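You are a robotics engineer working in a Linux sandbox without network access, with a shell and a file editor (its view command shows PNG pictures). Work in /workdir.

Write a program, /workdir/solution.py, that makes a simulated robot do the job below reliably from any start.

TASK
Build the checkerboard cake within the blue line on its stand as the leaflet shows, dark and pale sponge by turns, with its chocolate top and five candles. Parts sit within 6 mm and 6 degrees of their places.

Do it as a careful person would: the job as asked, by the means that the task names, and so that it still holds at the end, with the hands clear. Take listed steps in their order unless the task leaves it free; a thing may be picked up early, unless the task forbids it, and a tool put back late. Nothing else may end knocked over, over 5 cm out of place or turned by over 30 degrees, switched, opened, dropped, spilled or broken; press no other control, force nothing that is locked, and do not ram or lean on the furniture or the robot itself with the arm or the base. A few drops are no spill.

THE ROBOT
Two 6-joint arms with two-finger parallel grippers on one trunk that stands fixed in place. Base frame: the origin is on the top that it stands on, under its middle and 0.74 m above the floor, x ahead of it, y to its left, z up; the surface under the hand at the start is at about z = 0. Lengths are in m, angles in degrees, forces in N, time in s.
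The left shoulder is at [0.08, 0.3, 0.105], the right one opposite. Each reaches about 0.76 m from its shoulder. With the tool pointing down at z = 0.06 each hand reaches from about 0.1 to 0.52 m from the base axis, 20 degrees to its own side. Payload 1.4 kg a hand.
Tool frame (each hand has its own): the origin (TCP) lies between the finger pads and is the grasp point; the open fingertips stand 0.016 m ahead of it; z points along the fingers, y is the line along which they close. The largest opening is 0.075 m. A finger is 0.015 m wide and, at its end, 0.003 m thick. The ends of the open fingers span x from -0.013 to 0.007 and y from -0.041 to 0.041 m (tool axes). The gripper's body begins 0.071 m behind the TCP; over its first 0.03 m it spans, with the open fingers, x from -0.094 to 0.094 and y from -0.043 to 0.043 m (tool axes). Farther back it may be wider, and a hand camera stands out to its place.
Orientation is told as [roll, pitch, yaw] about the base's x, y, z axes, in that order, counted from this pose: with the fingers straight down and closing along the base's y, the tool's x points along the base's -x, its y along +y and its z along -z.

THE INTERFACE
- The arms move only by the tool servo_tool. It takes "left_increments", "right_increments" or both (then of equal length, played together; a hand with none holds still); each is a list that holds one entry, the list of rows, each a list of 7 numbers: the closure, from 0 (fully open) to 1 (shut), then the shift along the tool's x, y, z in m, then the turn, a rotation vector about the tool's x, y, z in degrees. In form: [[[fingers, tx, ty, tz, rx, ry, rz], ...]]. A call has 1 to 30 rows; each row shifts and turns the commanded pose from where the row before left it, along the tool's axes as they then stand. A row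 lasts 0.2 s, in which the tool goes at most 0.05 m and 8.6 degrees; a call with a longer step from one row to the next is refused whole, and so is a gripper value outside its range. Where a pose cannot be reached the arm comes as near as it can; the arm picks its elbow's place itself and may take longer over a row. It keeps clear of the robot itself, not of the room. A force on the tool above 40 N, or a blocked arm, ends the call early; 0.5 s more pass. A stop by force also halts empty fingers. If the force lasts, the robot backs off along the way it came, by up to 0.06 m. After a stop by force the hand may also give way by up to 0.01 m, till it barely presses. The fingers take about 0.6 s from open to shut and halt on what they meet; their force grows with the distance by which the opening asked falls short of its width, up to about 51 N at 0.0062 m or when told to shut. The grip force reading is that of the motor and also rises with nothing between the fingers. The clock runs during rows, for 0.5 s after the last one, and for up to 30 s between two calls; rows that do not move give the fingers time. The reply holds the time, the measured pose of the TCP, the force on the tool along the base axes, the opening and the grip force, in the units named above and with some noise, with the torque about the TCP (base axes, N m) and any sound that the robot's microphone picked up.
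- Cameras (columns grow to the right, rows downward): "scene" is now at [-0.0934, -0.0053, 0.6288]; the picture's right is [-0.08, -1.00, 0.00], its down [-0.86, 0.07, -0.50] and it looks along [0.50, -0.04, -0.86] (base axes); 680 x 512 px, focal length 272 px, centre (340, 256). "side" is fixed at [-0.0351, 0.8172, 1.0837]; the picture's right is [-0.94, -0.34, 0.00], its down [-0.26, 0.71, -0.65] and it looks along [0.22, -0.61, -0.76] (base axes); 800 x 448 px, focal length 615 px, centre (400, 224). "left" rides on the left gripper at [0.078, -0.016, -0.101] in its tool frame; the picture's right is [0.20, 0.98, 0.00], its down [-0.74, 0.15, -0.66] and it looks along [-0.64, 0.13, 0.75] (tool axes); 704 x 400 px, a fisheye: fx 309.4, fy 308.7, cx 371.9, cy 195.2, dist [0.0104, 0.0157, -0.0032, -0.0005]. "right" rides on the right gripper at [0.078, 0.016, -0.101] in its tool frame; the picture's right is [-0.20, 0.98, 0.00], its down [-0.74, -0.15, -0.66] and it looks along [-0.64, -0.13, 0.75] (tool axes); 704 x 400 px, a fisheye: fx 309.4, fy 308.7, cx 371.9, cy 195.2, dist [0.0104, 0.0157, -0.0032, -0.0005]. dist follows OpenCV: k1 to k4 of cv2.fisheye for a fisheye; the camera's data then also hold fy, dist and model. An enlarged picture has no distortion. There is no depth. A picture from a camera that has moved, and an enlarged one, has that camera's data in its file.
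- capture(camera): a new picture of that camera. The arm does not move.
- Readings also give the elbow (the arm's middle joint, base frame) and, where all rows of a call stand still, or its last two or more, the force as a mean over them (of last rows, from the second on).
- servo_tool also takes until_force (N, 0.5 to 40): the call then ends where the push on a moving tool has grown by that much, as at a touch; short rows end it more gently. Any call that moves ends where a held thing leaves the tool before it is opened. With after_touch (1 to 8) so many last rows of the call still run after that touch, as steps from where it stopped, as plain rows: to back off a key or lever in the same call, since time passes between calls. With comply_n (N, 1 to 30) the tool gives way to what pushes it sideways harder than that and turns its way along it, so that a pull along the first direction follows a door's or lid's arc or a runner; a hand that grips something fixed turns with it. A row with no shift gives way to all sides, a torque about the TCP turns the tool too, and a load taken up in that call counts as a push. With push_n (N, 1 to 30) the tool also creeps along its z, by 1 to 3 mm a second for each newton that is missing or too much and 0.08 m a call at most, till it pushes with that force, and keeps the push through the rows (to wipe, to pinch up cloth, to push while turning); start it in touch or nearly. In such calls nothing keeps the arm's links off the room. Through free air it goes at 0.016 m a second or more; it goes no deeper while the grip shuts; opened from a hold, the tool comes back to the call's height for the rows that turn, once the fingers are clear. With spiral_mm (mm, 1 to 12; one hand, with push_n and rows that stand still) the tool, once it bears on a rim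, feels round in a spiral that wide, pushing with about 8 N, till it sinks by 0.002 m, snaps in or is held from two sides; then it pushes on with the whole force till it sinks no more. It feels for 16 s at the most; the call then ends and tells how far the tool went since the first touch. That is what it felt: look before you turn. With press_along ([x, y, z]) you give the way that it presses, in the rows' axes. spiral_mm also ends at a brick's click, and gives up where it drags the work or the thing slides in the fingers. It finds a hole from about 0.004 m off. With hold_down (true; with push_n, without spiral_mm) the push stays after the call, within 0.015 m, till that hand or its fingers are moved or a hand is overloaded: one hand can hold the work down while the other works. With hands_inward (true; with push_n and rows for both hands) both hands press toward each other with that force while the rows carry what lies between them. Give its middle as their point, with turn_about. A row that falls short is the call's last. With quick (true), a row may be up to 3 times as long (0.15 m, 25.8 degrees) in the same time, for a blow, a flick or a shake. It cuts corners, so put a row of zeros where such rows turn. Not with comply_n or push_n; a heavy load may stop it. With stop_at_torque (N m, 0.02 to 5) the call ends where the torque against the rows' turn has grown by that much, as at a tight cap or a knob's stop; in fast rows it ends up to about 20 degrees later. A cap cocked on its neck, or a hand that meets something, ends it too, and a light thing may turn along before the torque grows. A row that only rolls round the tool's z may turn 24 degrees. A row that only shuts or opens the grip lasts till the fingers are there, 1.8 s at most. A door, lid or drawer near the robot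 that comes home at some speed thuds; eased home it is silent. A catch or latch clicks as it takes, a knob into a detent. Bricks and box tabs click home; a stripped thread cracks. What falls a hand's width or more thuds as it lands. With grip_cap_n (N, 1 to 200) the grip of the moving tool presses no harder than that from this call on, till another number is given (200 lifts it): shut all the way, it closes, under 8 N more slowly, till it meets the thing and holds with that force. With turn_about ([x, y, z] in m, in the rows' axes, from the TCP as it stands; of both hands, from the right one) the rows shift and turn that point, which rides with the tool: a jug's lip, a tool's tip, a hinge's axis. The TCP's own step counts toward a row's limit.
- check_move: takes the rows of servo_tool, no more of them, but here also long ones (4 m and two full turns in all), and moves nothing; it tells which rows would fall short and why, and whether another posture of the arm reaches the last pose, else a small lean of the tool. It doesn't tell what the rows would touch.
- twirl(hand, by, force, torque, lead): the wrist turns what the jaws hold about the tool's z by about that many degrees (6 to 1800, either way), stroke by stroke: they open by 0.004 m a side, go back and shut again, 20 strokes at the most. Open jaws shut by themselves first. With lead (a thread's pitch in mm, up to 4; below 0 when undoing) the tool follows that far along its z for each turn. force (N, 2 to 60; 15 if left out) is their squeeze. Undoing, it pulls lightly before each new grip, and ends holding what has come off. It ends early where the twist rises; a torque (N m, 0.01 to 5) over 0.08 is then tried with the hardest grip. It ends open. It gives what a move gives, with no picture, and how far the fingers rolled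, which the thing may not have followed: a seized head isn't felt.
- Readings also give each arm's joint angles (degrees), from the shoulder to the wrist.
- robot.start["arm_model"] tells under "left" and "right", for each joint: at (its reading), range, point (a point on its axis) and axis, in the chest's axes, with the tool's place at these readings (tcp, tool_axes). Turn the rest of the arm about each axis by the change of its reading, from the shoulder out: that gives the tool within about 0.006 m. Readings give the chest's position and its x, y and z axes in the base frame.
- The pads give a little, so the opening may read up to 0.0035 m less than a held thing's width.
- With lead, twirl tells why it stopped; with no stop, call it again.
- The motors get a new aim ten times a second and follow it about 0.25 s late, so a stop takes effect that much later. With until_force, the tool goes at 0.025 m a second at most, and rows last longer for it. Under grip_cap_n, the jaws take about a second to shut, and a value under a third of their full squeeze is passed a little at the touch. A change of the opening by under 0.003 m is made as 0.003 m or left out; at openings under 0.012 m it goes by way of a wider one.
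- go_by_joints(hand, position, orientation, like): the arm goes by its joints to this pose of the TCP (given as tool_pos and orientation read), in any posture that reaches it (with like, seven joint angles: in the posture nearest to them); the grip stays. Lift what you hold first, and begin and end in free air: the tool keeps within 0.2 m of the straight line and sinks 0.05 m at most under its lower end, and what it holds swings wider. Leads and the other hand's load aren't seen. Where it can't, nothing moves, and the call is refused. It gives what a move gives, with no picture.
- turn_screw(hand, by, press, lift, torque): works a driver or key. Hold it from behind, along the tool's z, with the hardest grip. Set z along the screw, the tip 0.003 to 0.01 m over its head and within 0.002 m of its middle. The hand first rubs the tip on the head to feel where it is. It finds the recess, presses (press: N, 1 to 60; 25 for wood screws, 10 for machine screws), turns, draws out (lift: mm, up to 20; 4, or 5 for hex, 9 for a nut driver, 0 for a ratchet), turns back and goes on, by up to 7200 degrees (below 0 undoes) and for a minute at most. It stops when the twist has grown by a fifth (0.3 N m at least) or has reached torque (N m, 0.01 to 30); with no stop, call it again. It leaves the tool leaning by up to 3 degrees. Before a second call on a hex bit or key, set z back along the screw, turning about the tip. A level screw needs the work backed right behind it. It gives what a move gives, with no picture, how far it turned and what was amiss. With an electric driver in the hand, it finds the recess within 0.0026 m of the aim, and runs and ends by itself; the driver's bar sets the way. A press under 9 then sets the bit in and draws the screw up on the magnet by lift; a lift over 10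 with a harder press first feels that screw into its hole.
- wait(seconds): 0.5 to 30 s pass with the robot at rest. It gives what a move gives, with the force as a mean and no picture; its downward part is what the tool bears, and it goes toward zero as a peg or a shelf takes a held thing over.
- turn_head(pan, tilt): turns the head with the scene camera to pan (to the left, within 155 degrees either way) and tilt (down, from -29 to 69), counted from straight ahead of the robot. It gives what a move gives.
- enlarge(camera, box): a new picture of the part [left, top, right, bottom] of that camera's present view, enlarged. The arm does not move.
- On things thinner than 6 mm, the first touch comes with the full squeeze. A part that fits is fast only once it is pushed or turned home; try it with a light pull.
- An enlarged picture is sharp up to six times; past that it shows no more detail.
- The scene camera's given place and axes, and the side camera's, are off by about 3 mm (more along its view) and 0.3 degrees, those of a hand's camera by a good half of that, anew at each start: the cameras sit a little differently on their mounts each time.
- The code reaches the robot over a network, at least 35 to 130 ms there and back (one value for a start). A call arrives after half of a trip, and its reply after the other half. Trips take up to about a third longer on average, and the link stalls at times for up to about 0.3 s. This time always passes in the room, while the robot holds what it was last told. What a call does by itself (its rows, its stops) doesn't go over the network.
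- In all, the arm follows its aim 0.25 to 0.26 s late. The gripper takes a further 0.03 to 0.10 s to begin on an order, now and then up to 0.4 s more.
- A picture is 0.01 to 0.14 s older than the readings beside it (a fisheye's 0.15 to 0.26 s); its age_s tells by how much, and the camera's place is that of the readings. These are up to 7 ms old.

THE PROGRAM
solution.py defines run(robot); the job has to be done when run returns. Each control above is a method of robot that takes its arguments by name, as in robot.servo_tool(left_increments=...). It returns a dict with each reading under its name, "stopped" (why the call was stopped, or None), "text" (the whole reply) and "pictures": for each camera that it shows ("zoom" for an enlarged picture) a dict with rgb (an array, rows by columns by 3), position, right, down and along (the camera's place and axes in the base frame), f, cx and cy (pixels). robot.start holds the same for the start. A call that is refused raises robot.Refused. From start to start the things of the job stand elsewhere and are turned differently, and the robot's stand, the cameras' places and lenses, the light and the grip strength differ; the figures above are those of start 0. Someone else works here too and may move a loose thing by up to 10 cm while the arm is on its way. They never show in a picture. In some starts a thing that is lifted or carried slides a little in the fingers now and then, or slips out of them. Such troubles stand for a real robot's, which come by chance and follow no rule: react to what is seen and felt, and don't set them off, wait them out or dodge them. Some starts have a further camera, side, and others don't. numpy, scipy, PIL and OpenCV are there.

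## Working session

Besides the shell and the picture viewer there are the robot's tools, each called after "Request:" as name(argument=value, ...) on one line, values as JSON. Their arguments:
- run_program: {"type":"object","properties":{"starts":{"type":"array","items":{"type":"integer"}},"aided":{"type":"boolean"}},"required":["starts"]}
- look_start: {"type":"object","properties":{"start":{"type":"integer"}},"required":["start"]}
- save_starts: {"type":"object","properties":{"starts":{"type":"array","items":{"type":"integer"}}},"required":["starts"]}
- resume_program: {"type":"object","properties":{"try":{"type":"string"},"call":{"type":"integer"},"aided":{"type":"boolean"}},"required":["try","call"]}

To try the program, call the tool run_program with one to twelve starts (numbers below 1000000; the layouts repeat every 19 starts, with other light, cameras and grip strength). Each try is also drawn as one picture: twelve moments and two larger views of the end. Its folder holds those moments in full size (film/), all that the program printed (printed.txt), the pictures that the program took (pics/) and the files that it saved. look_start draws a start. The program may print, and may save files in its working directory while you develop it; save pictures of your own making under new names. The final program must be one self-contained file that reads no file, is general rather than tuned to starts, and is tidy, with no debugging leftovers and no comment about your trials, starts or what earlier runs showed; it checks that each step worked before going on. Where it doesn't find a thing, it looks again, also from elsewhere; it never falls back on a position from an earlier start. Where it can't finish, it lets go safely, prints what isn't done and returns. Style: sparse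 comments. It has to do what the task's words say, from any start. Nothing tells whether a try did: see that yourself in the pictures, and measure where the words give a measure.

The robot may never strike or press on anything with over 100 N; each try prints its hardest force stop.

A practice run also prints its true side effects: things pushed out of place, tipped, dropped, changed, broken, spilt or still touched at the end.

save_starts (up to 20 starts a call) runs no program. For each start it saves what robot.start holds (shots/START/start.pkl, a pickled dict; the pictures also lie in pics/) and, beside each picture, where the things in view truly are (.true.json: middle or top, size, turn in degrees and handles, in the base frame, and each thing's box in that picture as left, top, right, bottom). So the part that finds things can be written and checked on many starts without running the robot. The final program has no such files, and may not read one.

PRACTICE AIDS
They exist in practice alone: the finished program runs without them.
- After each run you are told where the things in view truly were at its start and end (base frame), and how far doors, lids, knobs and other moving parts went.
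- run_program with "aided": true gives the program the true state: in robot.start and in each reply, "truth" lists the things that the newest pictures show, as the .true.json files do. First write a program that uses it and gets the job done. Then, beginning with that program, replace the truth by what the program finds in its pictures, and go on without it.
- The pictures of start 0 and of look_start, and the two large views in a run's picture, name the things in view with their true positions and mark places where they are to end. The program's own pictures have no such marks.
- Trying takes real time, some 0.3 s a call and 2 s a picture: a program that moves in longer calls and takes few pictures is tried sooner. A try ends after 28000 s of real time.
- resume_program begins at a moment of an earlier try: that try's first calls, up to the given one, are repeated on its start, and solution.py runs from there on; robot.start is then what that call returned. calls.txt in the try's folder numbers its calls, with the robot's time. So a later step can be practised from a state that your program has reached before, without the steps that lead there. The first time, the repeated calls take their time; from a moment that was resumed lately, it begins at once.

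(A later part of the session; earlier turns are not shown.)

Request:
run_program(starts=[0])

```text
start 0: the program ran to its end; ended at 63 s after 82 calls; force stops 0; side effects: none; picture: runs/003_start0/film.png
truly, at the start (base frame, m): cake stand middle [0.417, -0.07, 0.034], turned -90.0 degrees; chocolate sponge round middle [0.312, -0.23, 0.027], turned -90.0 degrees; small vanilla sponge ring middle [0.241, -0.476, 0.027], turned 3.0 degrees; large chocolate sponge ring middle [0.454, 0.29, 0.027], turned -90.0 degrees; vanilla sponge round middle [0.397, -0.253, 0.027], turned 139.0 degrees; small chocolate sponge ring middle [0.22, -0.331, 0.027], turned 63.0 degrees; large vanilla sponge ring middle [0.29, 0.29, 0.027], turned -90.0 degrees; chocolate sponge round middle [0.479, -0.214, 0.027], turned 159.0 degrees; small vanilla sponge ring middle [0.292, 0.13, 0.027], turned -90.0 degrees; large chocolate sponge ring middle [0.452, 0.125, 0.027], turned -90.0 degrees; chocolate cake top middle [0.442, -0.4, 0.026], turned -90.0 degrees; birthday candle middle [0.244, 0.01, 0.054], turned -90.0 degrees; birthday candle middle [0.244, -0.035, 0.054], turned -90.0 degrees; birthday candle middle [0.244, -0.08, 0.054], turned -90.0 degrees; birthday candle middle [0.244, -0.125, 0.054], turned -90.0 degrees; birthday candle middle [0.244, -0.17, 0.054], turned -90.0 degrees
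truly, at the end (base frame, m): cake stand middle [0.417, -0.07, 0.034], turned -90.0 degrees; chocolate sponge round middle [0.312, -0.23, 0.027], turned -90.0 degrees; small vanilla sponge ring middle [0.241, -0.476, 0.027], turned 3.0 degrees; large chocolate sponge ring middle [0.454, 0.29, 0.027], turned -90.0 degrees; vanilla sponge round middle [0.397, -0.253, 0.027], turned 139.0 degrees; small chocolate sponge ring middle [0.22, -0.331, 0.027], turned 63.0 degrees; large vanilla sponge ring middle [0.29, 0.29, 0.027], turned -90.0 degrees; chocolate sponge round middle [0.479, -0.214, 0.027], turned 159.0 degrees; small vanilla sponge ring middle [0.292, 0.13, 0.027], turned -90.0 degrees; large chocolate sponge ring middle [0.452, 0.125, 0.027], turned -90.0 degrees; chocolate cake top middle [0.442, -0.4, 0.026], turned -90.0 degrees; birthday candle middle [0.244, 0.01, 0.054], turned -90.0 degrees; birthday candle middle [0.244, -0.035, 0.054], turned -90.0 degrees; birthday candle middle [0.244, -0.08, 0.054], turned -90.0 degrees; birthday candle middle [0.244, -0.125, 0.054], turned -90.0 degrees; birthday candle middle [0.244, -0.17, 0.054], turned -90.0 degrees
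0, 0, 0, 0] x3 0.9s 52.5 [0.3932, -0.2956, 0.0818] [0.5, 7.9, -0.2] [0.4, 31.5, 0.0, 76.0, 80.4, 89.5, 0.6] [2.0, -0.4, 0.5] 0.0749 None []
[0, 0, 0, -0.01, 0, 0, 0] x3 0.9s 53.6 [0.4078, -0.2958, 0.1116] [0.5, 4.5, -0.2] [0.4, 31.8, 0.0, 67.9, 84.9, 89.5, 0.6] [-2.5, 0.9, -2.2] 0.0749 None []
[0, 0, 0, 0, 0, 0, 0] x3 0.7s 54.8 [0.4079, -0.2958, 0.1116] [0.5, 4.5, -0.2] [0.4, 31.8, 0.0, 67.9, 84.8, 89.5, 0.6] [-2.5, 0.5, -1.1] 0.0749 None []
1.776763677597046 taken
1.288571834564209 2.47 times; it has an f, cx and cy of its own (704, 704, 3) {'position': array([ 0.3383, -0.2803,  0.2173]), 'right': array([ 0.2074,  0.9782, -0.0067]), 'down': array([ 0.7862, -0.1627,  0.5962]), 'along': array([ 0.5821, -0.129 , -0.8028]), 'f': 762.7, 'cx': 342.0, 'cy': 485.0, 'age_s': 0.238}
clock: 56.5
left_tool_pos: [0.3973, 0.2964, 0.1057]
left_orientation: [-0.3, 1.0, 0.1]
left_force: [-0.8, 0.3, -0.1]
left_mean force: [-0.04, -0.04, 0.04]
left_ft_torque: [-0.03, 0.0, -0.03]
left_width: 0.0749
left_grip_force: 0.2
left_joint angles: [0.4, 25.4, 0.0, 77.9, 77.6, 89.7, 0.5]
left_elbow: [0.1928, 0.299, 0.3429]
right_tool_pos: [0.4079, -0.2959, 0.1116]
right_orientation: [0.5, 4.5, -0.2]
right_force: [-2.9, 0.2, -0.9]
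right_mean force: [-2.23, 0.15, -1.15]
right_ft_torque: [0.03, -0.18, 0.02]
right_width: 0.0749
right_grip_force: 0.0
right_joint angles: [0.4, 31.8, 0.0, 67.8, 84.8, 89.5, 0.6]
right_elbow: [0.2191, -0.2992, 0.3301]
chest position: [0.0002, -0.0, 0.105]
chest axes: [[1.0, 0.0, 0.0], [0.0, 1.0, 0.0], [0.0, 0.0, 1.0]]
head pan, tilt: [-4.6, 59.8]
[0.3, 0, 0, 0, 0, 0, 0] x1 0.7s 57.5 [0.408, -0.2958, 0.1117] [0.4, 4.4, -0.2] [0.4, 31.8, 0.0, 67.8, 84.9, 89.5, 0.6] [-1.2, -0.4, -0.5] 0.0531 None []
0.0
[0.5, 0, 0, 0, 0, 0, 0] x1 0.7s 58.5 [0.4105, -0.2959, 0.111] [0.4, 4.3, -0.2] [0.4, 32.3, 0.0, 67.2, 84.8, 89.5, 0.6] [-0.4, -0.2, -0.8] 0.0381 None []
0.1
[0.7, 0, 0, 0, 0, 0, 0] x1 0.8s 59.5 [0.4105, -0.296, 0.111] [0.4, 4.3, -0.2] [0.4, 32.3, 0.0, 67.2, 84.8, 89.5, 0.6] [-0.7, -0.6, -0.3] 0.023 None []
0.0
[0.9, 0, 0, 0, 0, 0, 0] x1 0.8s 60.5 [0.4105, -0.2957, 0.111] [0.4, 4.3, -0.2] [0.4, 32.3, 0.0, 67.2, 84.8, 89.5, 0.6] [-0.8, 0.3, -0.8] 0.008 None []
0.1
[1.0, 0, 0, 0, 0, 0, 0] x1 0.8s 61.5 [0.4105, -0.296, 0.111] [0.4, 4.3, -0.2] [0.4, 32.3, 0.0, 67.2, 84.8, 89.5, 0.6] [0.1, 0.2, -0.6] 0.0 None []
39.5
[0.5, 0, 0, 0, 0, 0, 0] x1 0.7s 62.8 [0.4104, -0.2957, 0.111] [0.4, 4.3, -0.2] [0.4, 32.3, 0.0, 67.2, 84.8, 89.5, 0.6] [-1.2, -0.1, 0.0] 0.0381 None []
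0.0
```

```bash
cd /workdir; ls runs; cat runs/003*/printed.txt; ls runs/003*/pics
```

```text
002_start0
003_start0
/workdir/runs/003_start0 ['.link', 'solution.py', 'printed.txt', 'pics'] ['Refused', 'start']
start 0.0 [0.3993, -0.2966, 0.1165] [0.3, 1.6, -0.1] [0.4, 26.7, 0.0, 73.8, 81.2, 89.7, 0.5] [-0.6, -0.3, -0.1] 0.0749 None ['scene', 'right', 'left', 'side']
[0, 0, 0, 0, 0, 0, 0] x1 0.7s 0.8 [0.3994, -0.2964, 0.1164] [0.3, 1.6, -0.1] [0.4, 26.7, 0.0, 73.8, 81.1, 89.7, 0.5] [0.1, 0.0, -0.4] 0.0749 None []
clock: 0.8
left_tool_pos: [0.3974, 0.2963, 0.1057]
left_orientation: [-0.3, 1.0, 0.1]
left_force: [-0.4, 0.2, 0.0]
left_mean force: [0.21, 0.1, 0.15]
left_ft_torque: [0.01, 0.0, 0.01]
left_width: 0.0749
left_grip_force: 0.0
left_joint angles: [0.4, 25.5, 0.0, 77.9, 77.6, 89.7, 0.5]
left_elbow: [0.1928, 0.299, 0.3429]
right_tool_pos: [0.3994, -0.2964, 0.1164]
right_orientation: [0.3, 1.6, -0.1]
right_force: [0.1, 0.0, -0.4]
right_mean force: [-0.11, -0.02, -0.29]
right_ft_torque: [0.0, 0.01, 0.0]
right_width: 0.0749
right_grip_force: 0.1
right_joint angles: [0.4, 26.7, 0.0, 73.8, 81.1, 89.7, 0.5]
right_elbow: [0.199, -0.299, 0.3409]
right joints allow a turn about the tool's z of: [120.0, -120.0]
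chest position: [0.0002, -0.0, 0.105]
chest axes: [[1.0, 0.0, 0.0], [0.0, 1.0, 0.0], [0.0, 0.0, 1.0]]
head pan, tilt: [-4.6, 59.8]
[0, 0, 0, 0, 0, 0, 0] x1 0.5s 1.6 [0.3994, -0.2964, 0.1164] [0.3, 1.6, -0.1] [0.4, 26.7, 0.0, 73.8, 81.1, 89.7, 0.5] [0.2, -0.6, -0.5] 0.0749 None []
[0, 0, 0, 0, 0, 0, 0] x1 0.5s 2.3 [0.3994, -0.2964, 0.1164] [0.3, 1.6, -0.1] [0.4, 26.7, 0.0, 73.8, 81.1, 89.7, 0.5] [-0.2, -0.1, 1.1] 0.0749 None []
[0, 0, 0, 0, 0, 4, 0] x5 0.7s 3.5 [0.4085, -0.2966, 0.113] [0.3, 4.1, 0.0] [0.4, 31.6, 0.0, 67.7, 84.9, 89.7, 0.4] [0.4, 0.0, -0.3] 0.0749 None []
[0, 0, 0, 0, 0, 0, 0] x1 0.6s 4.2 [0.4086, -0.2967, 0.113] [0.3, 4.1, 0.0] [0.4, 31.6, 0.0, 67.7, 84.9, 89.7, 0.4] [-2.2, 0.1, -1.4] 0.0749 None []
right hand would fall short: row 1 (row 1: joint 4 at its end (1 is at the shoulder); short by 0.199 m and 0.0 degrees; no clear posture reaches the last pose from here)
right hand would fall short: row 1 (row 1: joint 4 at its end (1 is at the shoulder); short by 0.009 m and 0.0 degrees; no clear posture reaches the last pose from here; it does with the tool turned by [11.0, -11.0, -1.0] degrees about the base axes)
[0, 0.001, 0, 0, 0, 0, 0] x1 0.5s 5.1 [0.4085, -0.2965, 0.113] [0.3, 4.2, 0.0] [0.4, 31.6, 0.0, 67.7, 84.9, 89.7, 0.4] [-0.4, -0.6, 0.1] 0.0749 None []
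[0, 0.001, 0, 0, 0, 0, 0] x1 1.3s 5.8 [0.4067, -0.2962, 0.1114] [0.3, 4.7, 0.0] [0.4, 31.6, 0.0, 68.1, 84.9, 89.7, 0.4] [1.3, 0.2, -0.1] 0.0749 None []
[0, 0.001, 0, 0, 0, 0, 0] x1 0.6s 6.6 [0.4044, -0.2963, 0.1103] [0.3, 5.2, 0.0] [0.4, 31.5, 0.0, 68.7, 84.9, 89.7, 0.4] [1.5, -0.3, -0.3] 0.0749 None []
[0, 0.001, 0, 0, 0, 0, 0] x1 0.6s 7.4 [0.4032, -0.2964, 0.1111] [0.3, 5.1, 0.0] [0.4, 31.2, 0.0, 69.0, 85.0, 89.7, 0.4] [1.9, 0.5, 0.4] 0.0749 None []
[0, 0.001, 0, 0, 0, 0, 0] x1 0.6s 8.1 [0.4032, -0.2964, 0.1111] [0.3, 5.2, 0.0] [0.4, 31.2, 0.0, 69.0, 85.0, 89.7, 0.4] [0.9, 0.7, -1.1] 0.0749 None []
[0, 0.001, 0, 0, 0, 0, 0] x1 0.7s 8.9 [0.4008, -0.2964, 0.111] [0.3, 5.4, 0.0] [0.4, 30.9, 0.0, 69.5, 85.0, 89.7, 0.4] [2.1, -0.5, -0.2] 0.0749 None []
[0, 0.001, 0, 0, 0, 0, 0] x1 0.7s 9.7 [0.3992, -0.2971, 0.1117] [0.3, 5.5, -0.1] [0.3, 30.5, 0.0, 70.0, 85.0, 89.7, 0.4] [6.3, 0.6, 1.9] 0.0749 None []
[0, 0.001, 0, 0, 0, 0, 0] x1 0.6s 10.4 [0.3973, -0.2971, 0.1115] [0.3, 5.8, -0.1] [0.3, 30.3, 0.0, 70.4, 85.0, 89.7, 0.4] [1.9, 0.1, 1.0] 0.0749 None []
[0, -0.001, 0, 0, 0, 0, 0] x1 1.2s 11.2 [0.3974, -0.2969, 0.1117] [0.3, 5.7, -0.1] [0.3, 30.3, 0.0, 70.4, 85.0, 89.7, 0.4] [-1.1, 0.3, -2.0] 0.0749 None []
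[0, -0.001, 0, 0, 0, 0, 0] x1 0.6s 11.9 [0.3984, -0.297, 0.1125] [0.3, 5.4, -0.1] [0.3, 30.3, 0.0, 70.1, 85.0, 89.7, 0.4] [-1.9, 0.5, -1.2] 0.0749 None []
[0, -0.001, 0, 0, 0, 0, 0] x1 0.6s 12.7 [0.3984, -0.297, 0.1126] [0.3, 5.4, -0.1] [0.3, 30.3, 0.0, 70.1, 85.0, 89.7, 0.4] [-1.5, -0.1, -0.4] 0.0749 None []
[0, -0.001, 0, 0, 0, 0, 0] x1 0.5s 13.5 [0.4014, -0.2962, 0.1136] [0.3, 4.9, 0.0] [0.4, 30.5, 0.0, 69.4, 84.9, 89.6, 0.4] [-1.5, 0.8, -1.4] 0.0749 None []
[0, -0.001, 0, 0, 0, 0, 0] x1 0.7s 14.2 [0.4039, -0.2967, 0.1129] [0.3, 4.7, -0.1] [0.3, 31.0, 0.0, 68.8, 84.9, 89.7, 0.4] [-2.7, -0.7, -1.4] 0.0749 None []
[0, -0.001, 0, 0, 0, 0, 0] x1 0.7s 15.0 [0.4053, -0.2967, 0.1131] [0.3, 4.5, -0.1] [0.3, 31.2, 0.0, 68.5, 84.9, 89.7, 0.4] [-2.0, -0.2, -1.5] 0.0749 None []
[0, -0.001, 0, 0, 0, 0, 0] x1 0.6s 15.8 [0.4063, -0.2967, 0.1129] [0.3, 4.4, -0.1] [0.3, 31.3, 0.0, 68.2, 84.9, 89.7, 0.4] [-3.5, 0.2, -2.6] 0.0749 None []
[0, -0.001, 0, 0, 0, 0, 0] x1 1.2s 16.5 [0.4075, -0.2966, 0.1127] [0.3, 4.3, -0.1] [0.3, 31.5, 0.0, 67.9, 84.9, 89.7, 0.4] [-1.1, -0.1, -0.9] 0.0749 None []
[0, 0, 0.001, 0, 0, 0, 0] x1 0.6s 17.3 [0.408, -0.2963, 0.1128] [0.3, 4.3, 0.0] [0.4, 31.6, 0.0, 67.9, 84.9, 89.6, 0.4] [-2.0, 0.4, -1.1] 0.0749 None []
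[0, 0, 0.001, 0, 0, 0, 0] x1 0.6s 18.1 [0.408, -0.2954, 0.1124] [0.3, 4.3, 0.1] [0.5, 31.7, 0.0, 67.8, 84.9, 89.6, 0.5] [-4.4, 0.1, -3.9] 0.0749 None []
[0, 0, 0.001, 0, 0, 0, 0] x1 0.6s 18.8 [0.408, -0.2949, 0.1124] [0.3, 4.3, 0.0] [0.6, 31.6, 0.0, 67.8, 84.9, 89.6, 0.6] [-0.8, 0.5, -0.7] 0.0749 None []
[0, 0, 0.001, 0, 0, 0, 0] x1 0.5s 19.6 [0.4087, -0.2936, 0.112] [0.3, 4.3, -0.1] [0.8, 31.8, 0.0, 67.6, 84.9, 89.6, 0.8] [-3.7, -0.9, -2.5] 0.0749 None []
[0, 0, 0.001, 0, 0, 0, 0] x1 0.5s 20.3 [0.4087, -0.2933, 0.1121] [0.3, 4.3, -0.1] [0.8, 31.8, 0.0, 67.6, 84.8, 89.6, 0.9] [-1.5, 0.9, -1.0] 0.0749 None []
[0, 0, 0.001, 0, 0, 0, 0] x1 0.5s 21.1 [0.409, -0.2924, 0.1124] [0.3, 4.3, -0.1] [0.9, 31.8, 0.0, 67.6, 84.8, 89.6, 1.0] [-1.9, -0.7, -0.6] 0.0749 None []
[0, 0, 0.001, 0, 0, 0, 0] x1 1.1s 21.9 [0.4089, -0.291, 0.112] [0.3, 4.3, 0.0] [1.1, 31.8, 0.0, 67.6, 84.8, 89.6, 1.2] [-2.0, -0.6, -1.9] 0.0749 None []
[0, 0, 0.001, 0, 0, 0, 0] x1 0.6s 22.6 [0.4089, -0.2904, 0.1121] [0.3, 4.3, 0.0] [1.2, 31.8, 0.0, 67.6, 84.8, 89.6, 1.3] [-1.6, 0.0, -1.7] 0.0749 None []
[0, 0, -0.001, 0, 0, 0, 0] x1 0.5s 23.4 [0.4087, -0.2912, 0.1123] [0.3, 4.3, -0.1] [1.1, 31.8, 0.0, 67.6, 84.9, 89.6, 1.2] [1.7, -0.3, 0.1] 0.0749 None []
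[0, 0, -0.001, 0, 0, 0, 0] x1 0.5s 24.1 [0.4087, -0.2916, 0.1121] [0.3, 4.3, -0.1] [1.1, 31.8, 0.0, 67.6, 84.9, 89.6, 1.2] [-0.7, -0.1, -1.6] 0.0749 None []
[0, 0, -0.001, 0, 0, 0, 0] x1 0.5s 24.9 [0.4088, -0.2918, 0.1119] [0.3, 4.3, -0.2] [1.0, 31.8, 0.0, 67.6, 84.8, 89.6, 1.2] [-0.9, 0.2, -0.7] 0.0749 None []
[0, 0, -0.001, 0, 0, 0, 0] x1 0.7s 25.7 [0.4088, -0.2925, 0.1118] [0.3, 4.3, -0.2] [0.9, 31.8, 0.0, 67.6, 84.8, 89.6, 1.1] [-1.1, 0.4, -0.9] 0.0749 None []
[0, 0, -0.001, 0, 0, 0, 0] x1 0.6s 26.4 [0.4092, -0.2929, 0.1115] [0.3, 4.3, -0.2] [0.8, 31.9, 0.0, 67.6, 84.8, 89.6, 1.0] [-3.7, -0.1, -2.2] 0.0749 None []
[0, 0, -0.001, 0, 0, 0, 0] x1 1.3s 27.2 [0.4091, -0.2936, 0.1118] [0.3, 4.3, -0.2] [0.8, 31.9, 0.0, 67.5, 84.8, 89.6, 0.9] [-1.5, 0.5, -1.2] 0.0749 None []
[0, 0, -0.001, 0, 0, 0, 0] x1 0.7s 27.9 [0.4093, -0.2948, 0.1117] [0.3, 4.3, -0.2] [0.6, 31.9, 0.0, 67.5, 84.8, 89.6, 0.8] [-0.7, -0.7, -0.6] 0.0749 None []
[0, 0, -0.001, 0, 0, 0, 0] x1 0.5s 28.7 [0.4093, -0.2959, 0.1118] [0.3, 4.3, -0.2] [0.4, 31.9, 0.0, 67.5, 84.8, 89.6, 0.6] [-1.0, 0.2, -0.2] 0.0749 None []
[0, 0, 0, 0.001, 0, 0, 0] x1 0.5s 29.5 [0.4069, -0.296, 0.1099] [0.3, 4.9, -0.2] [0.4, 31.9, 0.0, 68.1, 84.9, 89.6, 0.6] [0.8, 0.3, -0.4] 0.0749 None []
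[0, 0, 0, 0.001, 0, 0, 0] x1 0.5s 30.2 [0.4069, -0.2957, 0.1096] [0.3, 4.9, -0.2] [0.4, 31.9, 0.0, 68.1, 84.8, 89.6, 0.6] [-0.3, 0.3, -0.4] 0.0749 None []
[0, 0, 0, 0.001, 0, 0, 0] x1 0.5s 31.0 [0.4068, -0.2957, 0.1097] [0.3, 4.9, -0.2] [0.4, 31.9, 0.0, 68.1, 84.9, 89.6, 0.6] [0.4, 0.0, 0.3] 0.0749 None []
[0, 0, 0, 0.001, 0, 0, 0] x1 0.5s 31.7 [0.404, -0.2961, 0.1076] [0.3, 5.6, -0.2] [0.4, 31.9, 0.0, 68.8, 84.9, 89.6, 0.5] [3.9, 1.3, -0.1] 0.0749 None []
[0, 0, 0, 0.001, 0, 0, 0] x1 1.1s 32.5 [0.4035, -0.2963, 0.1068] [0.3, 5.8, -0.2] [0.4, 31.9, 0.0, 69.0, 84.9, 89.6, 0.5] [1.2, 0.4, 0.8] 0.0749 None []
[0, 0, 0, 0.001, 0, 0, 0] x1 0.5s 33.3 [0.4035, -0.2963, 0.1067] [0.3, 5.8, -0.1] [0.4, 32.0, 0.0, 69.0, 84.9, 89.6, 0.5] [1.3, -0.3, 0.8] 0.0749 None []
[0, 0, 0, 0.001, 0, 0, 0] x1 0.5s 34.0 [0.4012, -0.2964, 0.1046] [0.3, 6.4, -0.2] [0.4, 31.9, 0.0, 69.7, 84.8, 89.6, 0.5] [4.6, -0.4, 1.3] 0.0749 None []
[0, 0, 0, 0.001, 0, 0, 0] x1 0.5s 34.8 [0.4012, -0.2963, 0.1045] [0.3, 6.5, -0.2] [0.4, 32.0, 0.0, 69.7, 84.9, 89.6, 0.5] [2.0, 0.3, -0.5] 0.0749 None []
[0, 0, 0, -0.001, 0, 0, 0] x1 0.5s 35.5 [0.4011, -0.2963, 0.1045] [0.3, 6.5, -0.2] [0.4, 32.0, 0.0, 69.7, 84.9, 89.6, 0.5] [1.2, -0.6, 0.1] 0.0749 None []
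[0, 0, 0, -0.001, 0, 0, 0] x1 0.5s 36.3 [0.4011, -0.2966, 0.1048] [0.3, 6.5, -0.2] [0.3, 31.9, 0.0, 69.6, 84.9, 89.6, 0.5] [1.2, 0.6, -0.4] 0.0749 None []
[0, 0, 0, -0.001, 0, 0, 0] x1 0.5s 37.1 [0.4011, -0.2964, 0.1048] [0.3, 6.5, -0.2] [0.4, 31.9, 0.0, 69.7, 84.9, 89.6, 0.5] [1.0, -0.4, -0.3] 0.0749 None []
[0, 0, 0, -0.001, 0, 0, 0] x1 1.1s 37.8 [0.4025, -0.295, 0.1062] [0.3, 6.1, 0.0] [0.6, 32.0, 0.0, 69.2, 84.9, 89.6, 0.6] [-6.6, -0.6, -3.4] 0.0749 None []
[0, 0, 0, -0.001, 0, 0, 0] x1 0.6s 38.6 [0.405, -0.2963, 0.1083] [0.3, 5.4, -0.2] [0.4, 31.9, 0.0, 68.6, 84.9, 89.6, 0.5] [-1.5, -0.1, -1.1] 0.0749 None []
[0, 0, 0, -0.001, 0, 0, 0] x1 0.6s 39.4 [0.406, -0.2963, 0.1092] [0.3, 5.1, -0.2] [0.4, 31.9, 0.0, 68.4, 84.9, 89.6, 0.5] [-0.9, 1.1, -1.7] 0.0749 None []
[0, 0, 0, -0.001, 0, 0, 0] x1 0.5s 40.1 [0.4075, -0.2965, 0.1105] [0.3, 4.7, -0.2] [0.3, 31.9, 0.0, 67.9, 84.9, 89.7, 0.5] [-6.0, 1.3, -2.8] 0.0749 None []
[0, 0, 0, -0.001, 0, 0, 0] x1 0.5s 40.9 [0.4098, -0.2962, 0.1122] [0.3, 4.2, -0.2] [0.4, 32.0, 0.0, 67.4, 84.8, 89.6, 0.5] [-2.4, 0.3, -1.6] 0.0749 None []
[0, 0.01, 0, 0, 0, 0, 0] x3 0.8s 42.0 [0.3692, -0.2963, 0.1171] [0.3, 7.7, -0.1] [0.4, 25.3, 0.0, 77.2, 85.2, 89.6, 0.5] [1.9, 0.2, 0.8] 0.0749 None []
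[0, 0, 0, 0, 0, 0, 0] x3 0.8s 43.2 [0.3691, -0.2963, 0.117] [0.3, 7.7, -0.1] [0.4, 25.3, 0.0, 77.2, 85.2, 89.6, 0.5] [2.1, -0.1, 0.2] 0.0749 None []
[0, -0.01, 0, 0, 0, 0, 0] x3 1.5s 44.3 [0.4082, -0.2962, 0.1115] [0.3, 4.5, -0.2] [0.4, 31.8, 0.0, 67.7, 84.9, 89.6, 0.5] [-6.7, -0.4, -3.1] 0.0749 None []
[0, 0, 0, 0, 0, 0, 0] x3 0.8s 45.5 [0.4083, -0.2964, 0.1116] [0.3, 4.4, -0.2] [0.4, 31.8, 0.0, 67.8, 84.8, 89.6, 0.5] [-2.3, 0.5, -1.1] 0.0749 None []
[0, 0, 0.01, 0, 0, 0, 0] x3 0.9s 46.7 [0.4094, -0.2678, 0.1118] [0.4, 4.2, 0.0] [4.4, 32.1, 0.0, 67.2, 84.8, 89.3, 4.4] [-5.5, -0.2, -3.6] 0.0749 None []
[0, 0, 0, 0, 0, 0, 0] x3 0.7s 47.8 [0.4098, -0.268, 0.1119] [0.4, 4.1, 0.0] [4.3, 32.2, 0.0, 67.1, 84.8, 89.3, 4.4] [-2.3, -0.4, -1.2] 0.0749 None []
[0, 0, -0.01, 0, 0, 0, 0] x3 0.9s 49.0 [0.4095, -0.2951, 0.1104] [0.5, 4.5, -0.2] [0.5, 32.2, 0.0, 67.5, 84.8, 89.5, 0.7] [2.5, 0.4, 0.2] 0.0749 None []
[0, 0, 0, 0, 0, 0, 0] x3 1.4s 50.1 [0.4094, -0.2949, 0.1103] [0.5, 4.5, -0.2] [0.5, 32.2, 0.0, 67.5, 84.9, 89.5, 0.7] [0.2, 0.6, 0.1] 0.0749 None []
[0, 0, 0, 0.01, 0, 0, 0] x3 0.9s 51.3 [0.3934, -0.2956, 0.0819] [0.5, 7.8, -0.2] [0.4, 31.4, 0.0, 76.0, 80.3, 89.5, 0.6] [5.0, 0.3, 0.6] 0.0749 None []
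[0, 0, 0, 0, 0, 0, 0] x3 0.9s 52.5 [0.3932, -0.2956, 0.0818] [0.5, 7.9, -0.2] [0.4, 31.5, 0.0, 76.0, 80.4, 89.5, 0.6] [2.0, -0.4, 0.5] 0.0749 None []
[0, 0, 0, -0.01, 0, 0, 0] x3 0.9s 53.6 [0.4078, -0.2958, 0.1116] [0.5, 4.5, -0.2] [0.4, 31.8, 0.0, 67.9, 84.9, 89.5, 0.6] [-2.5, 0.9, -2.2] 0.0749 None []
[0, 0, 0, 0, 0, 0, 0] x3 0.7s 54.8 [0.4079, -0.2958, 0.1116] [0.5, 4.5, -0.2] [0.4, 31.8, 0.0, 67.9, 84.8, 89.5, 0.6] [-2.5, 0.5, -1.1] 0.0749 None []
1.776763677597046 taken
1.288571834564209 2.47 times; it has an f, cx and cy of its own (704, 704, 3) {'position': array([ 0.3383, -0.2803,  0.2173]), 'right': array([ 0.2074,  0.9782, -0.0067]), 'down': array([ 0.7862, -0.1627,  0.5962]), 'along': array([ 0.5821, -0.129 , -0.8028]), 'f': 762.7, 'cx': 342.0, 'cy': 485.0, 'age_s': 0.238}
clock: 56.5
left_tool_pos: [0.3973, 0.2964, 0.1057]
left_orientation: [-0.3, 1.0, 0.1]
left_force: [-0.8, 0.3, -0.1]
left_mean force: [-0.04, -0.04, 0.04]
left_ft_torque: [-0.03, 0.0, -0.03]
left_width: 0.0749
left_grip_force: 0.2
left_joint angles: [0.4, 25.4, 0.0, 77.9, 77.6, 89.7, 0.5]
left_elbow: [0.1928, 0.299, 0.3429]
right_tool_pos: [0.4079, -0.2959, 0.1116]
right_orientation: [0.5, 4.5, -0.2]
right_force: [-2.9, 0.2, -0.9]
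right_mean force: [-2.23, 0.15, -1.15]
right_ft_torque: [0.03, -0.18, 0.02]
right_width: 0.0749
right_grip_force: 0.0
right_joint angles: [0.4, 31.8, 0.0, 67.8, 84.8, 89.5, 0.6]
right_elbow: [0.2191, -0.2992, 0.3301]
chest position: [0.0002, -0.0, 0.105]
chest axes: [[1.0, 0.0, 0.0], [0.0, 1.0, 0.0], [0.0, 0.0, 1.0]]
head pan, tilt: [-4.6, 59.8]
[0.3, 0, 0, 0, 0, 0, 0] x1 0.7s 57.5 [0.408, -0.2958, 0.1117] [0.4, 4.4, -0.2] [0.4, 31.8, 0.0, 67.8, 84.9, 89.5, 0.6] [-1.2, -0.4, -0.5] 0.0531 None []
0.0
[0.5, 0, 0, 0, 0, 0, 0] x1 0.7s 58.5 [0.4105, -0.2959, 0.111] [0.4, 4.3, -0.2] [0.4, 32.3, 0.0, 67.2, 84.8, 89.5, 0.6] [-0.4, -0.2, -0.8] 0.0381 None []
0.1
[0.7, 0, 0, 0, 0, 0, 0] x1 0.8s 59.5 [0.4105, -0.296, 0.111] [0.4, 4.3, -0.2] [0.4, 32.3, 0.0, 67.2, 84.8, 89.5, 0.6] [-0.7, -0.6, -0.3] 0.023 None []
0.0
[0.9, 0, 0, 0, 0, 0, 0] x1 0.8s 60.5 [0.4105, -0.2957, 0.111] [0.4, 4.3, -0.2] [0.4, 32.3, 0.0, 67.2, 84.8, 89.5, 0.6] [-0.8, 0.3, -0.8] 0.008 None []
0.1
[1.0, 0, 0, 0, 0, 0, 0] x1 0.8s 61.5 [0.4105, -0.296, 0.111] [0.4, 4.3, -0.2] [0.4, 32.3, 0.0, 67.2, 84.8, 89.5, 0.6] [0.1, 0.2, -0.6] 0.0 None []
39.5
[0.5, 0, 0, 0, 0, 0, 0] x1 0.7s 62.8 [0.4104, -0.2957, 0.111] [0.4, 4.3, -0.2] [0.4, 32.3, 0.0, 67.2, 84.8, 89.5, 0.6] [-1.2, -0.1, 0.0] 0.0381 None []
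0.0
000_left.json
000_left.png
000_right.json
000_right.png
000_scene.json
000_scene.png
000_side.json
000_side.png
078_right.json
078_right.png
079_zoom.json
079_zoom.png
082_right.json
082_right.png
084_right.json
084_right.png
086_right.json
086_right.png
089_right.json
089_right.png
091_right.json
091_right.png
093_right.json
093_right.png
```

```bash
cd /workdir; python3 -c "
import cv2,numpy as np
p='runs/003_start0/pics/'
a=[cv2.imread(p+n+'_right.png') for n in ['078','084','089','091']]
cv2.imwrite('pics/a.png',np.vstack([np.hstack(a[:2]),np.hstack(a[2:])]))"
```

```text
(no output)
```

View /workdir/pics/a.png

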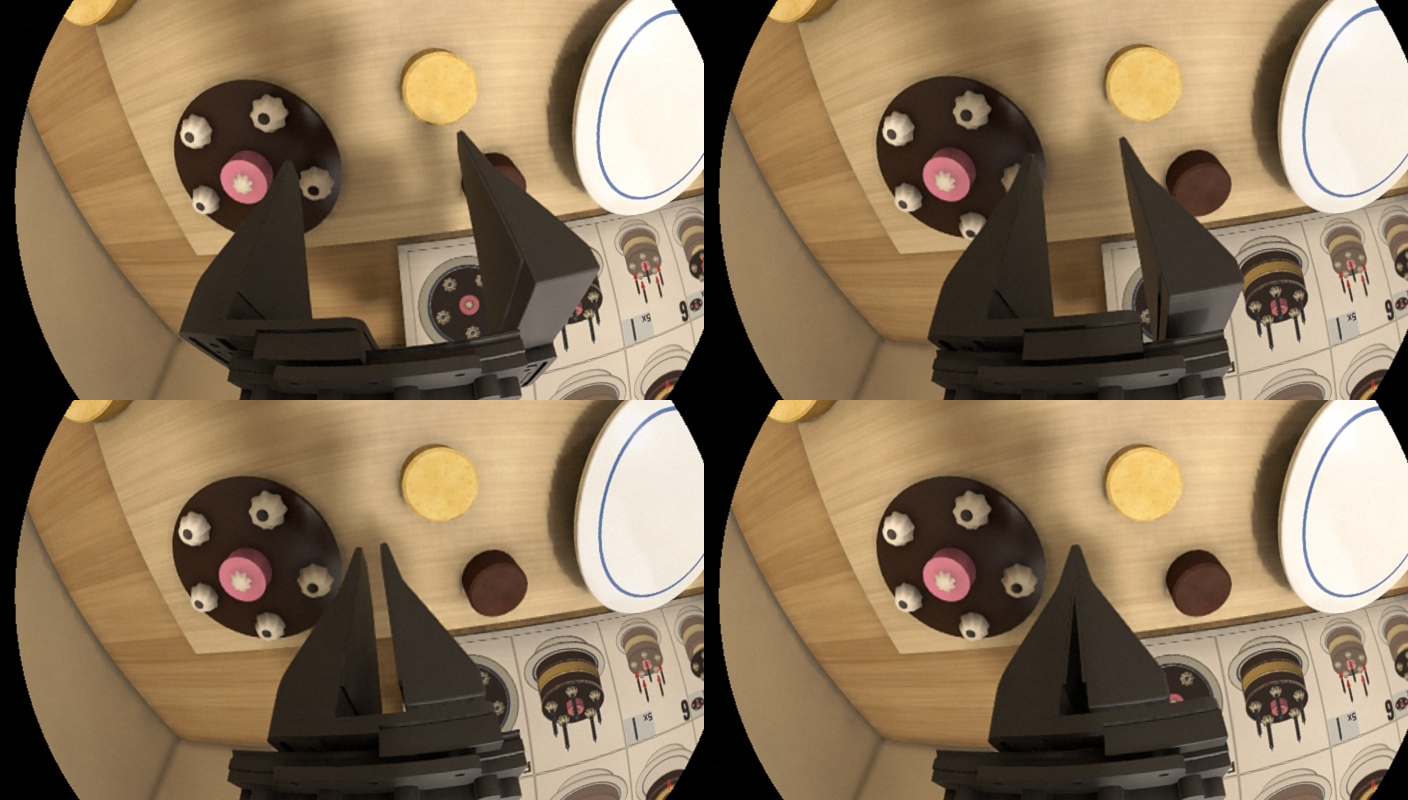

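View /workdir/runs/003_start0/pics/079_zoom.png

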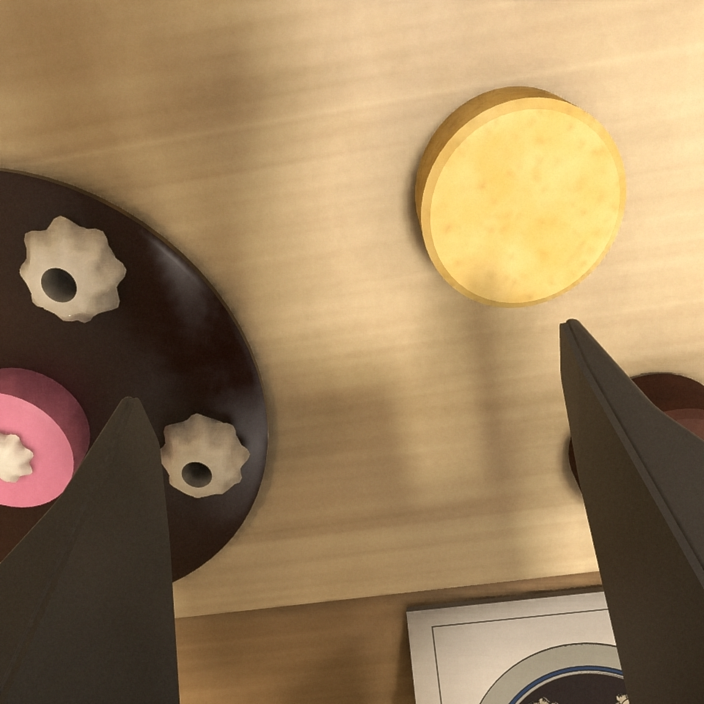

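```bash
mkdir -p /workdir/dev && cd /workdir/dev && cat > kin.py <<'EOF'
import numpy as np
from scipy.spatial.transform import Rotation as Rot
DOWN = np.diag([-1., 1., -1.])
def rv(v): return Rot.from_rotvec(v).as_matrix()
def vec(R): return Rot.from_matrix(R).as_rotvec()
def ori(rpy): return Rot.from_euler('xyz', rpy, degrees=True).as_matrix() @ DOWN
def lean(yaw, out, roll=0): return ori([roll, -out, yaw])
BASE = {'left': np.array([0.06, 0.3]), 'right': np.array([0.06, -0.3])}
L1, L2, L3, OFF = 0.264, 0.2523, 0.074, np.radians(13.75)
WR = np.array([-0.044, 0, -0.1663])
def ik(side, p, R):
    c = p + R @ WR
    d = c[:2] - BASE[side]
    q1 = np.arctan2(d[1], d[0])
    M = rv([0, 0, -q1]) @ R @ DOWN
    phi, q5, q6 = Rot.from_matrix(M).as_euler('YXZ')
    r = np.hypot(*d) + L3 * np.sin(phi) - 0.02
    z = c[2] + L3 * np.cos(phi) - 0.105
    D = np.hypot(r, z)
    if D > L1 + L2 - 1e-4: return None
    bend = np.pi - np.arccos((L1**2 + L2**2 - D * D) / (2 * L1 * L2))
    q2 = np.arctan2(r, z) - np.arccos((L1**2 + D * D - L2**2) / (2 * L1 * D))
    q3 = bend + OFF
    return np.degrees([q1, q2, q3, np.pi + phi - q2 - q3, q5, q6])
def fk(side, q):
    q1, q2, q3, q4, q5, q6 = np.radians(q)
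    phi = q2 + q3 + q4 - np.pi
    a = q2 + q3 - OFF
    r = 0.02 + L1 * np.sin(q2) + L2 * np.sin(a) - L3 * np.sin(phi)
    z = 0.105 + L1 * np.cos(q2) + L2 * np.cos(a) - L3 * np.cos(phi)
    R = rv([0, 0, q1]) @ Rot.from_euler('YXZ', [phi, q5, q6]).as_matrix() @ DOWN
    c = np.array([*(BASE[side] + r * np.array([np.cos(q1), np.sin(q1)])), z])
    return c - R @ WR, R
EOF
python3 - <<'EOF'
import sys; sys.path.insert(0,'/workdir/dev')
from kin import *
np.set_printoptions(precision=2,suppress=True,linewidth=200)
print(ik('left',np.array([0.3974,0.2965,0.1057]),ori([-.3,1,.1])))
print(ik('right',np.array([0.4094,-0.2678,0.1118]),ori([.4,4.2,0])),[4.4, 32.1, 0.0, 67.2, 84.8, 89.3, 4.4])
for z in (0.04,0.08,0.12,0.16,0.2,0.24):
    s=''
    for th in (0,10,15,20,25,30,35,40,45):
        ok=[r for r in np.arange(0.05,0.8,0.005) if (q:=ik('right',np.array([0.06+r,-0.3,z]),lean(0,th))) is not None and q[3]<83 and q[2]>32 and q[2]<170]
        s+=f' {th}:'+(f'{ok[0]:.2f}-{ok[-1]:.3f}' if ok else '-')
    print(z,s)
EOF
cat > devlog.py <<'EOF'
import pickle, time
class Log:
    def __init__(s, robot):
        s._r = robot; s.Refused = robot.Refused; s.start = robot.start; s.n = 0
        s._f = open('log.pkl', 'wb'); s._put('start', {}, robot.start)
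    def _put(s, name, kw, r):
        q = {k: v for k, v in r.items() if k not in ('pictures', 'text')}
        q['pictures'] = {c: {k: v for k, v in p.items() if k != 'rgb'} for c, p in r.get('pictures', {}).items()}
        if r.get('stopped') or name in ('check_move',) or 'sound' in r.get('text', ''): q['text'] = r.get('text')
        pickle.dump((s.n, name, kw, q), s._f); s._f.flush()
    def note(s, tag, **kw):
        pickle.dump((s.n, 'note:' + tag, kw, {}), s._f); s._f.flush()
    def __getattr__(s, name):
        def call(**kw):
            s.n += 1
            r = getattr(s._r, name)(**kw)
            s._put(name, kw, r)
            return r
        return call
def load(d):
    out = []
    with open(d + '/log.pkl', 'rb') as f:
        while True:
            try: out.append(pickle.load(f))
            except EOFError: return out
EOF
cat > mot0.py <<'EOF'
from kin import *
class Arm:
    def __init__(s, robot, side):
        s.robot, s.side = robot, side
        s.grip = 0.
        s.read(robot.start); s.cp, s.cR = s.p.copy(), s.R.copy()
    def read(s, r):
        s.last = r
        s.p = np.array(r[s.side + '_tool_pos']); s.R = ori(r[s.side + '_orientation']); s.w = r[s.side + '_width']
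    def play(s, poses, **kw):
        rows = []
        for p, R in poses:
            rows.append([s.grip, *(s.cR.T @ (p - s.cp)).tolist(), *np.degrees(vec(s.cR.T @ R)).tolist()])
            s.cp, s.cR = p, R
        for i in range(0, len(rows), 30):
            s.read(s.robot.servo_tool(**{s.side + '_increments': [rows[i:i + 30]]}, **kw))
    def line(s, p, R, step=0.03, ang=6., n=None):
        p = np.array(p, float)
        w = vec(s.cR.T @ R)
        n = n or max(1, int(np.ceil(max(np.linalg.norm(p - s.cp) / step, np.degrees(np.linalg.norm(w)) / ang))))
        return [(s.cp + (p - s.cp) * t, s.cR @ rv(w * t)) for t in np.arange(1, n + 1) / n]
    def go(s, p, R, step=0.03, ang=6., n=None, **kw):
        s.play(s.line(p, R, step, ang, n), **kw)
EOF
cat > ../solution.py <<'EOF'
import sys; sys.path.insert(0, '/workdir/dev')
from mot0 import *
import devlog
def run(robot):
    robot = devlog.Log(robot)
    a = Arm(robot, 'right')
    a.go(a.p + [0, 0, 0.01], lean(0, 20))
    P = np.array([0.40, -0.12, 0.13]); R = lean(28, 25)
    a.go(P, R)
    Z = rv([0, 0, np.radians(28)])
    robot.note('steps')
    for ax in range(3):
        for sg in (1, -1):
            for i in range(10):
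                a.go(a.cp + Z[:, ax] * 0.0007 * sg, R)
    rng = np.random.default_rng(0)
    q0 = ik('right', P, R)
    for mode in ('plain', 'slow', 'dither', 'dither_small', 'down'):
        robot.note(mode)
        for i in range(12):
            T = P + rng.uniform(-0.004, 0.004, 3)
            if mode == 'plain': a.go(T, R)
            elif mode == 'slow': a.go(T, R, n=6)
            elif mode == 'down':
                a.play(a.line(T + [0, 0, 0.012], R) + [(T + [0, 0, 0.012 - 0.002 * k], R) for k in range(7)])
            else:
                q = ik('right', T, R)
                amp = [0.8, -0.65, 0.5, -0.4, 0.3, -0.2, 0.1, 0] if mode == 'dither' else [0.4, -0.35, 0.3, -0.25, 0.2, -0.15, 0.1, 0]
                a.play([fk('right', q + k * np.array([1, 1, -1.3, 1.5, 1.5, 1.5])) for k in amp])
EOF
```

```text
[-0.38 25.41 77.94 77.64 -0.31  0.48]
[ 4.38 32.15 67.12 84.89  0.72 -4.37] [4.4, 32.1, 0.0, 67.2, 84.8, 89.3, 4.4]
0.04  0:0.05-0.445 10:0.05-0.495 15:0.05-0.515 20:0.05-0.535 25:0.05-0.560 30:0.05-0.580 35:0.06-0.605 40:0.07-0.625 45:0.09-0.650
0.08  0:0.05-0.410 10:0.05-0.475 15:0.05-0.500 20:0.05-0.520 25:0.05-0.545 30:0.05-0.565 35:0.06-0.590 40:0.07-0.610 45:0.09-0.635
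0.12  0:0.09-0.360 10:0.07-0.445 15:0.07-0.475 20:0.07-0.500 25:0.07-0.525 30:0.06-0.545 35:0.06-0.570 40:0.07-0.595 45:0.09-0.620
0.16  0:- 10:0.12-0.395 15:0.11-0.440 20:0.10-0.475 25:0.09-0.495 30:0.08-0.520 35:0.07-0.545 40:0.07-0.570 45:0.09-0.595
0.2  0:- 10:- 15:0.18-0.370 20:0.14-0.425 25:0.12-0.465 30:0.11-0.490 35:0.09-0.520 40:0.08-0.545 45:0.09-0.570
0.24  0:- 10:- 15:- 20:0.26-0.315 25:0.18-0.405 30:0.15-0.455 35:0.13-0.485 40:0.11-0.510 45:0.09-0.540
```

Request:
run_program(starts=[0])

```text
start 0: the program ran to its end; ended at 157 s after 122 calls; force stops 0; side effects: none; picture: runs/004_start0/film.png
truly, at the start (base frame, m): cake stand middle [0.417, -0.07, 0.034], turned -90.0 degrees; chocolate sponge round middle [0.312, -0.23, 0.027], turned -90.0 degrees; small vanilla sponge ring middle [0.241, -0.476, 0.027], turned 3.0 degrees; large chocolate sponge ring middle [0.454, 0.29, 0.027], turned -90.0 degrees; vanilla sponge round middle [0.397, -0.253, 0.027], turned 139.0 degrees; small chocolate sponge ring middle [0.22, -0.331, 0.027], turned 63.0 degrees; large vanilla sponge ring middle [0.29, 0.29, 0.027], turned -90.0 degrees; chocolate sponge round middle [0.479, -0.214, 0.027], turned 159.0 degrees; small vanilla sponge ring middle [0.292, 0.13, 0.027], turned -90.0 degrees; large chocolate sponge ring middle [0.452, 0.125, 0.027], turned -90.0 degrees; chocolate cake top middle [0.442, -0.4, 0.026], turned -90.0 degrees; birthday candle middle [0.244, 0.01, 0.054], turned -90.0 degrees; birthday candle middle [0.244, -0.035, 0.054], turned -90.0 degrees; birthday candle middle [0.244, -0.08, 0.054], turned -90.0 degrees; birthday candle middle [0.244, -0.125, 0.054], turned -90.0 degrees; birthday candle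 middle [0.244, -0.17, 0.054], turned -90.0 degrees
truly, at the end (base frame, m): cake stand middle [0.417, -0.07, 0.034], turned -90.0 degrees; chocolate sponge round middle [0.312, -0.23, 0.027], turned -90.0 degrees; small vanilla sponge ring middle [0.241, -0.476, 0.027], turned 3.0 degrees; large chocolate sponge ring middle [0.454, 0.29, 0.027], turned -90.0 degrees; vanilla sponge round middle [0.397, -0.253, 0.027], turned 139.0 degrees; small chocolate sponge ring middle [0.22, -0.331, 0.027], turned 63.0 degrees; large vanilla sponge ring middle [0.29, 0.29, 0.027], turned -90.0 degrees; chocolate sponge round middle [0.479, -0.214, 0.027], turned 159.0 degrees; small vanilla sponge ring middle [0.292, 0.13, 0.027], turned -90.0 degrees; large chocolate sponge ring middle [0.452, 0.125, 0.027], turned -90.0 degrees; chocolate cake top middle [0.442, -0.4, 0.026], turned -90.0 degrees; birthday candle middle [0.244, 0.01, 0.054], turned -90.0 degrees; birthday candle middle [0.244, -0.035, 0.054], turned -90.0 degrees; birthday candle middle [0.244, -0.08, 0.054], turned -90.0 degrees; birthday candle middle [0.244, -0.125, 0.054], turned -90.0 degrees; birthday candle middle [0.244, -0.17, 0.054], turned -90.0 degrees
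```

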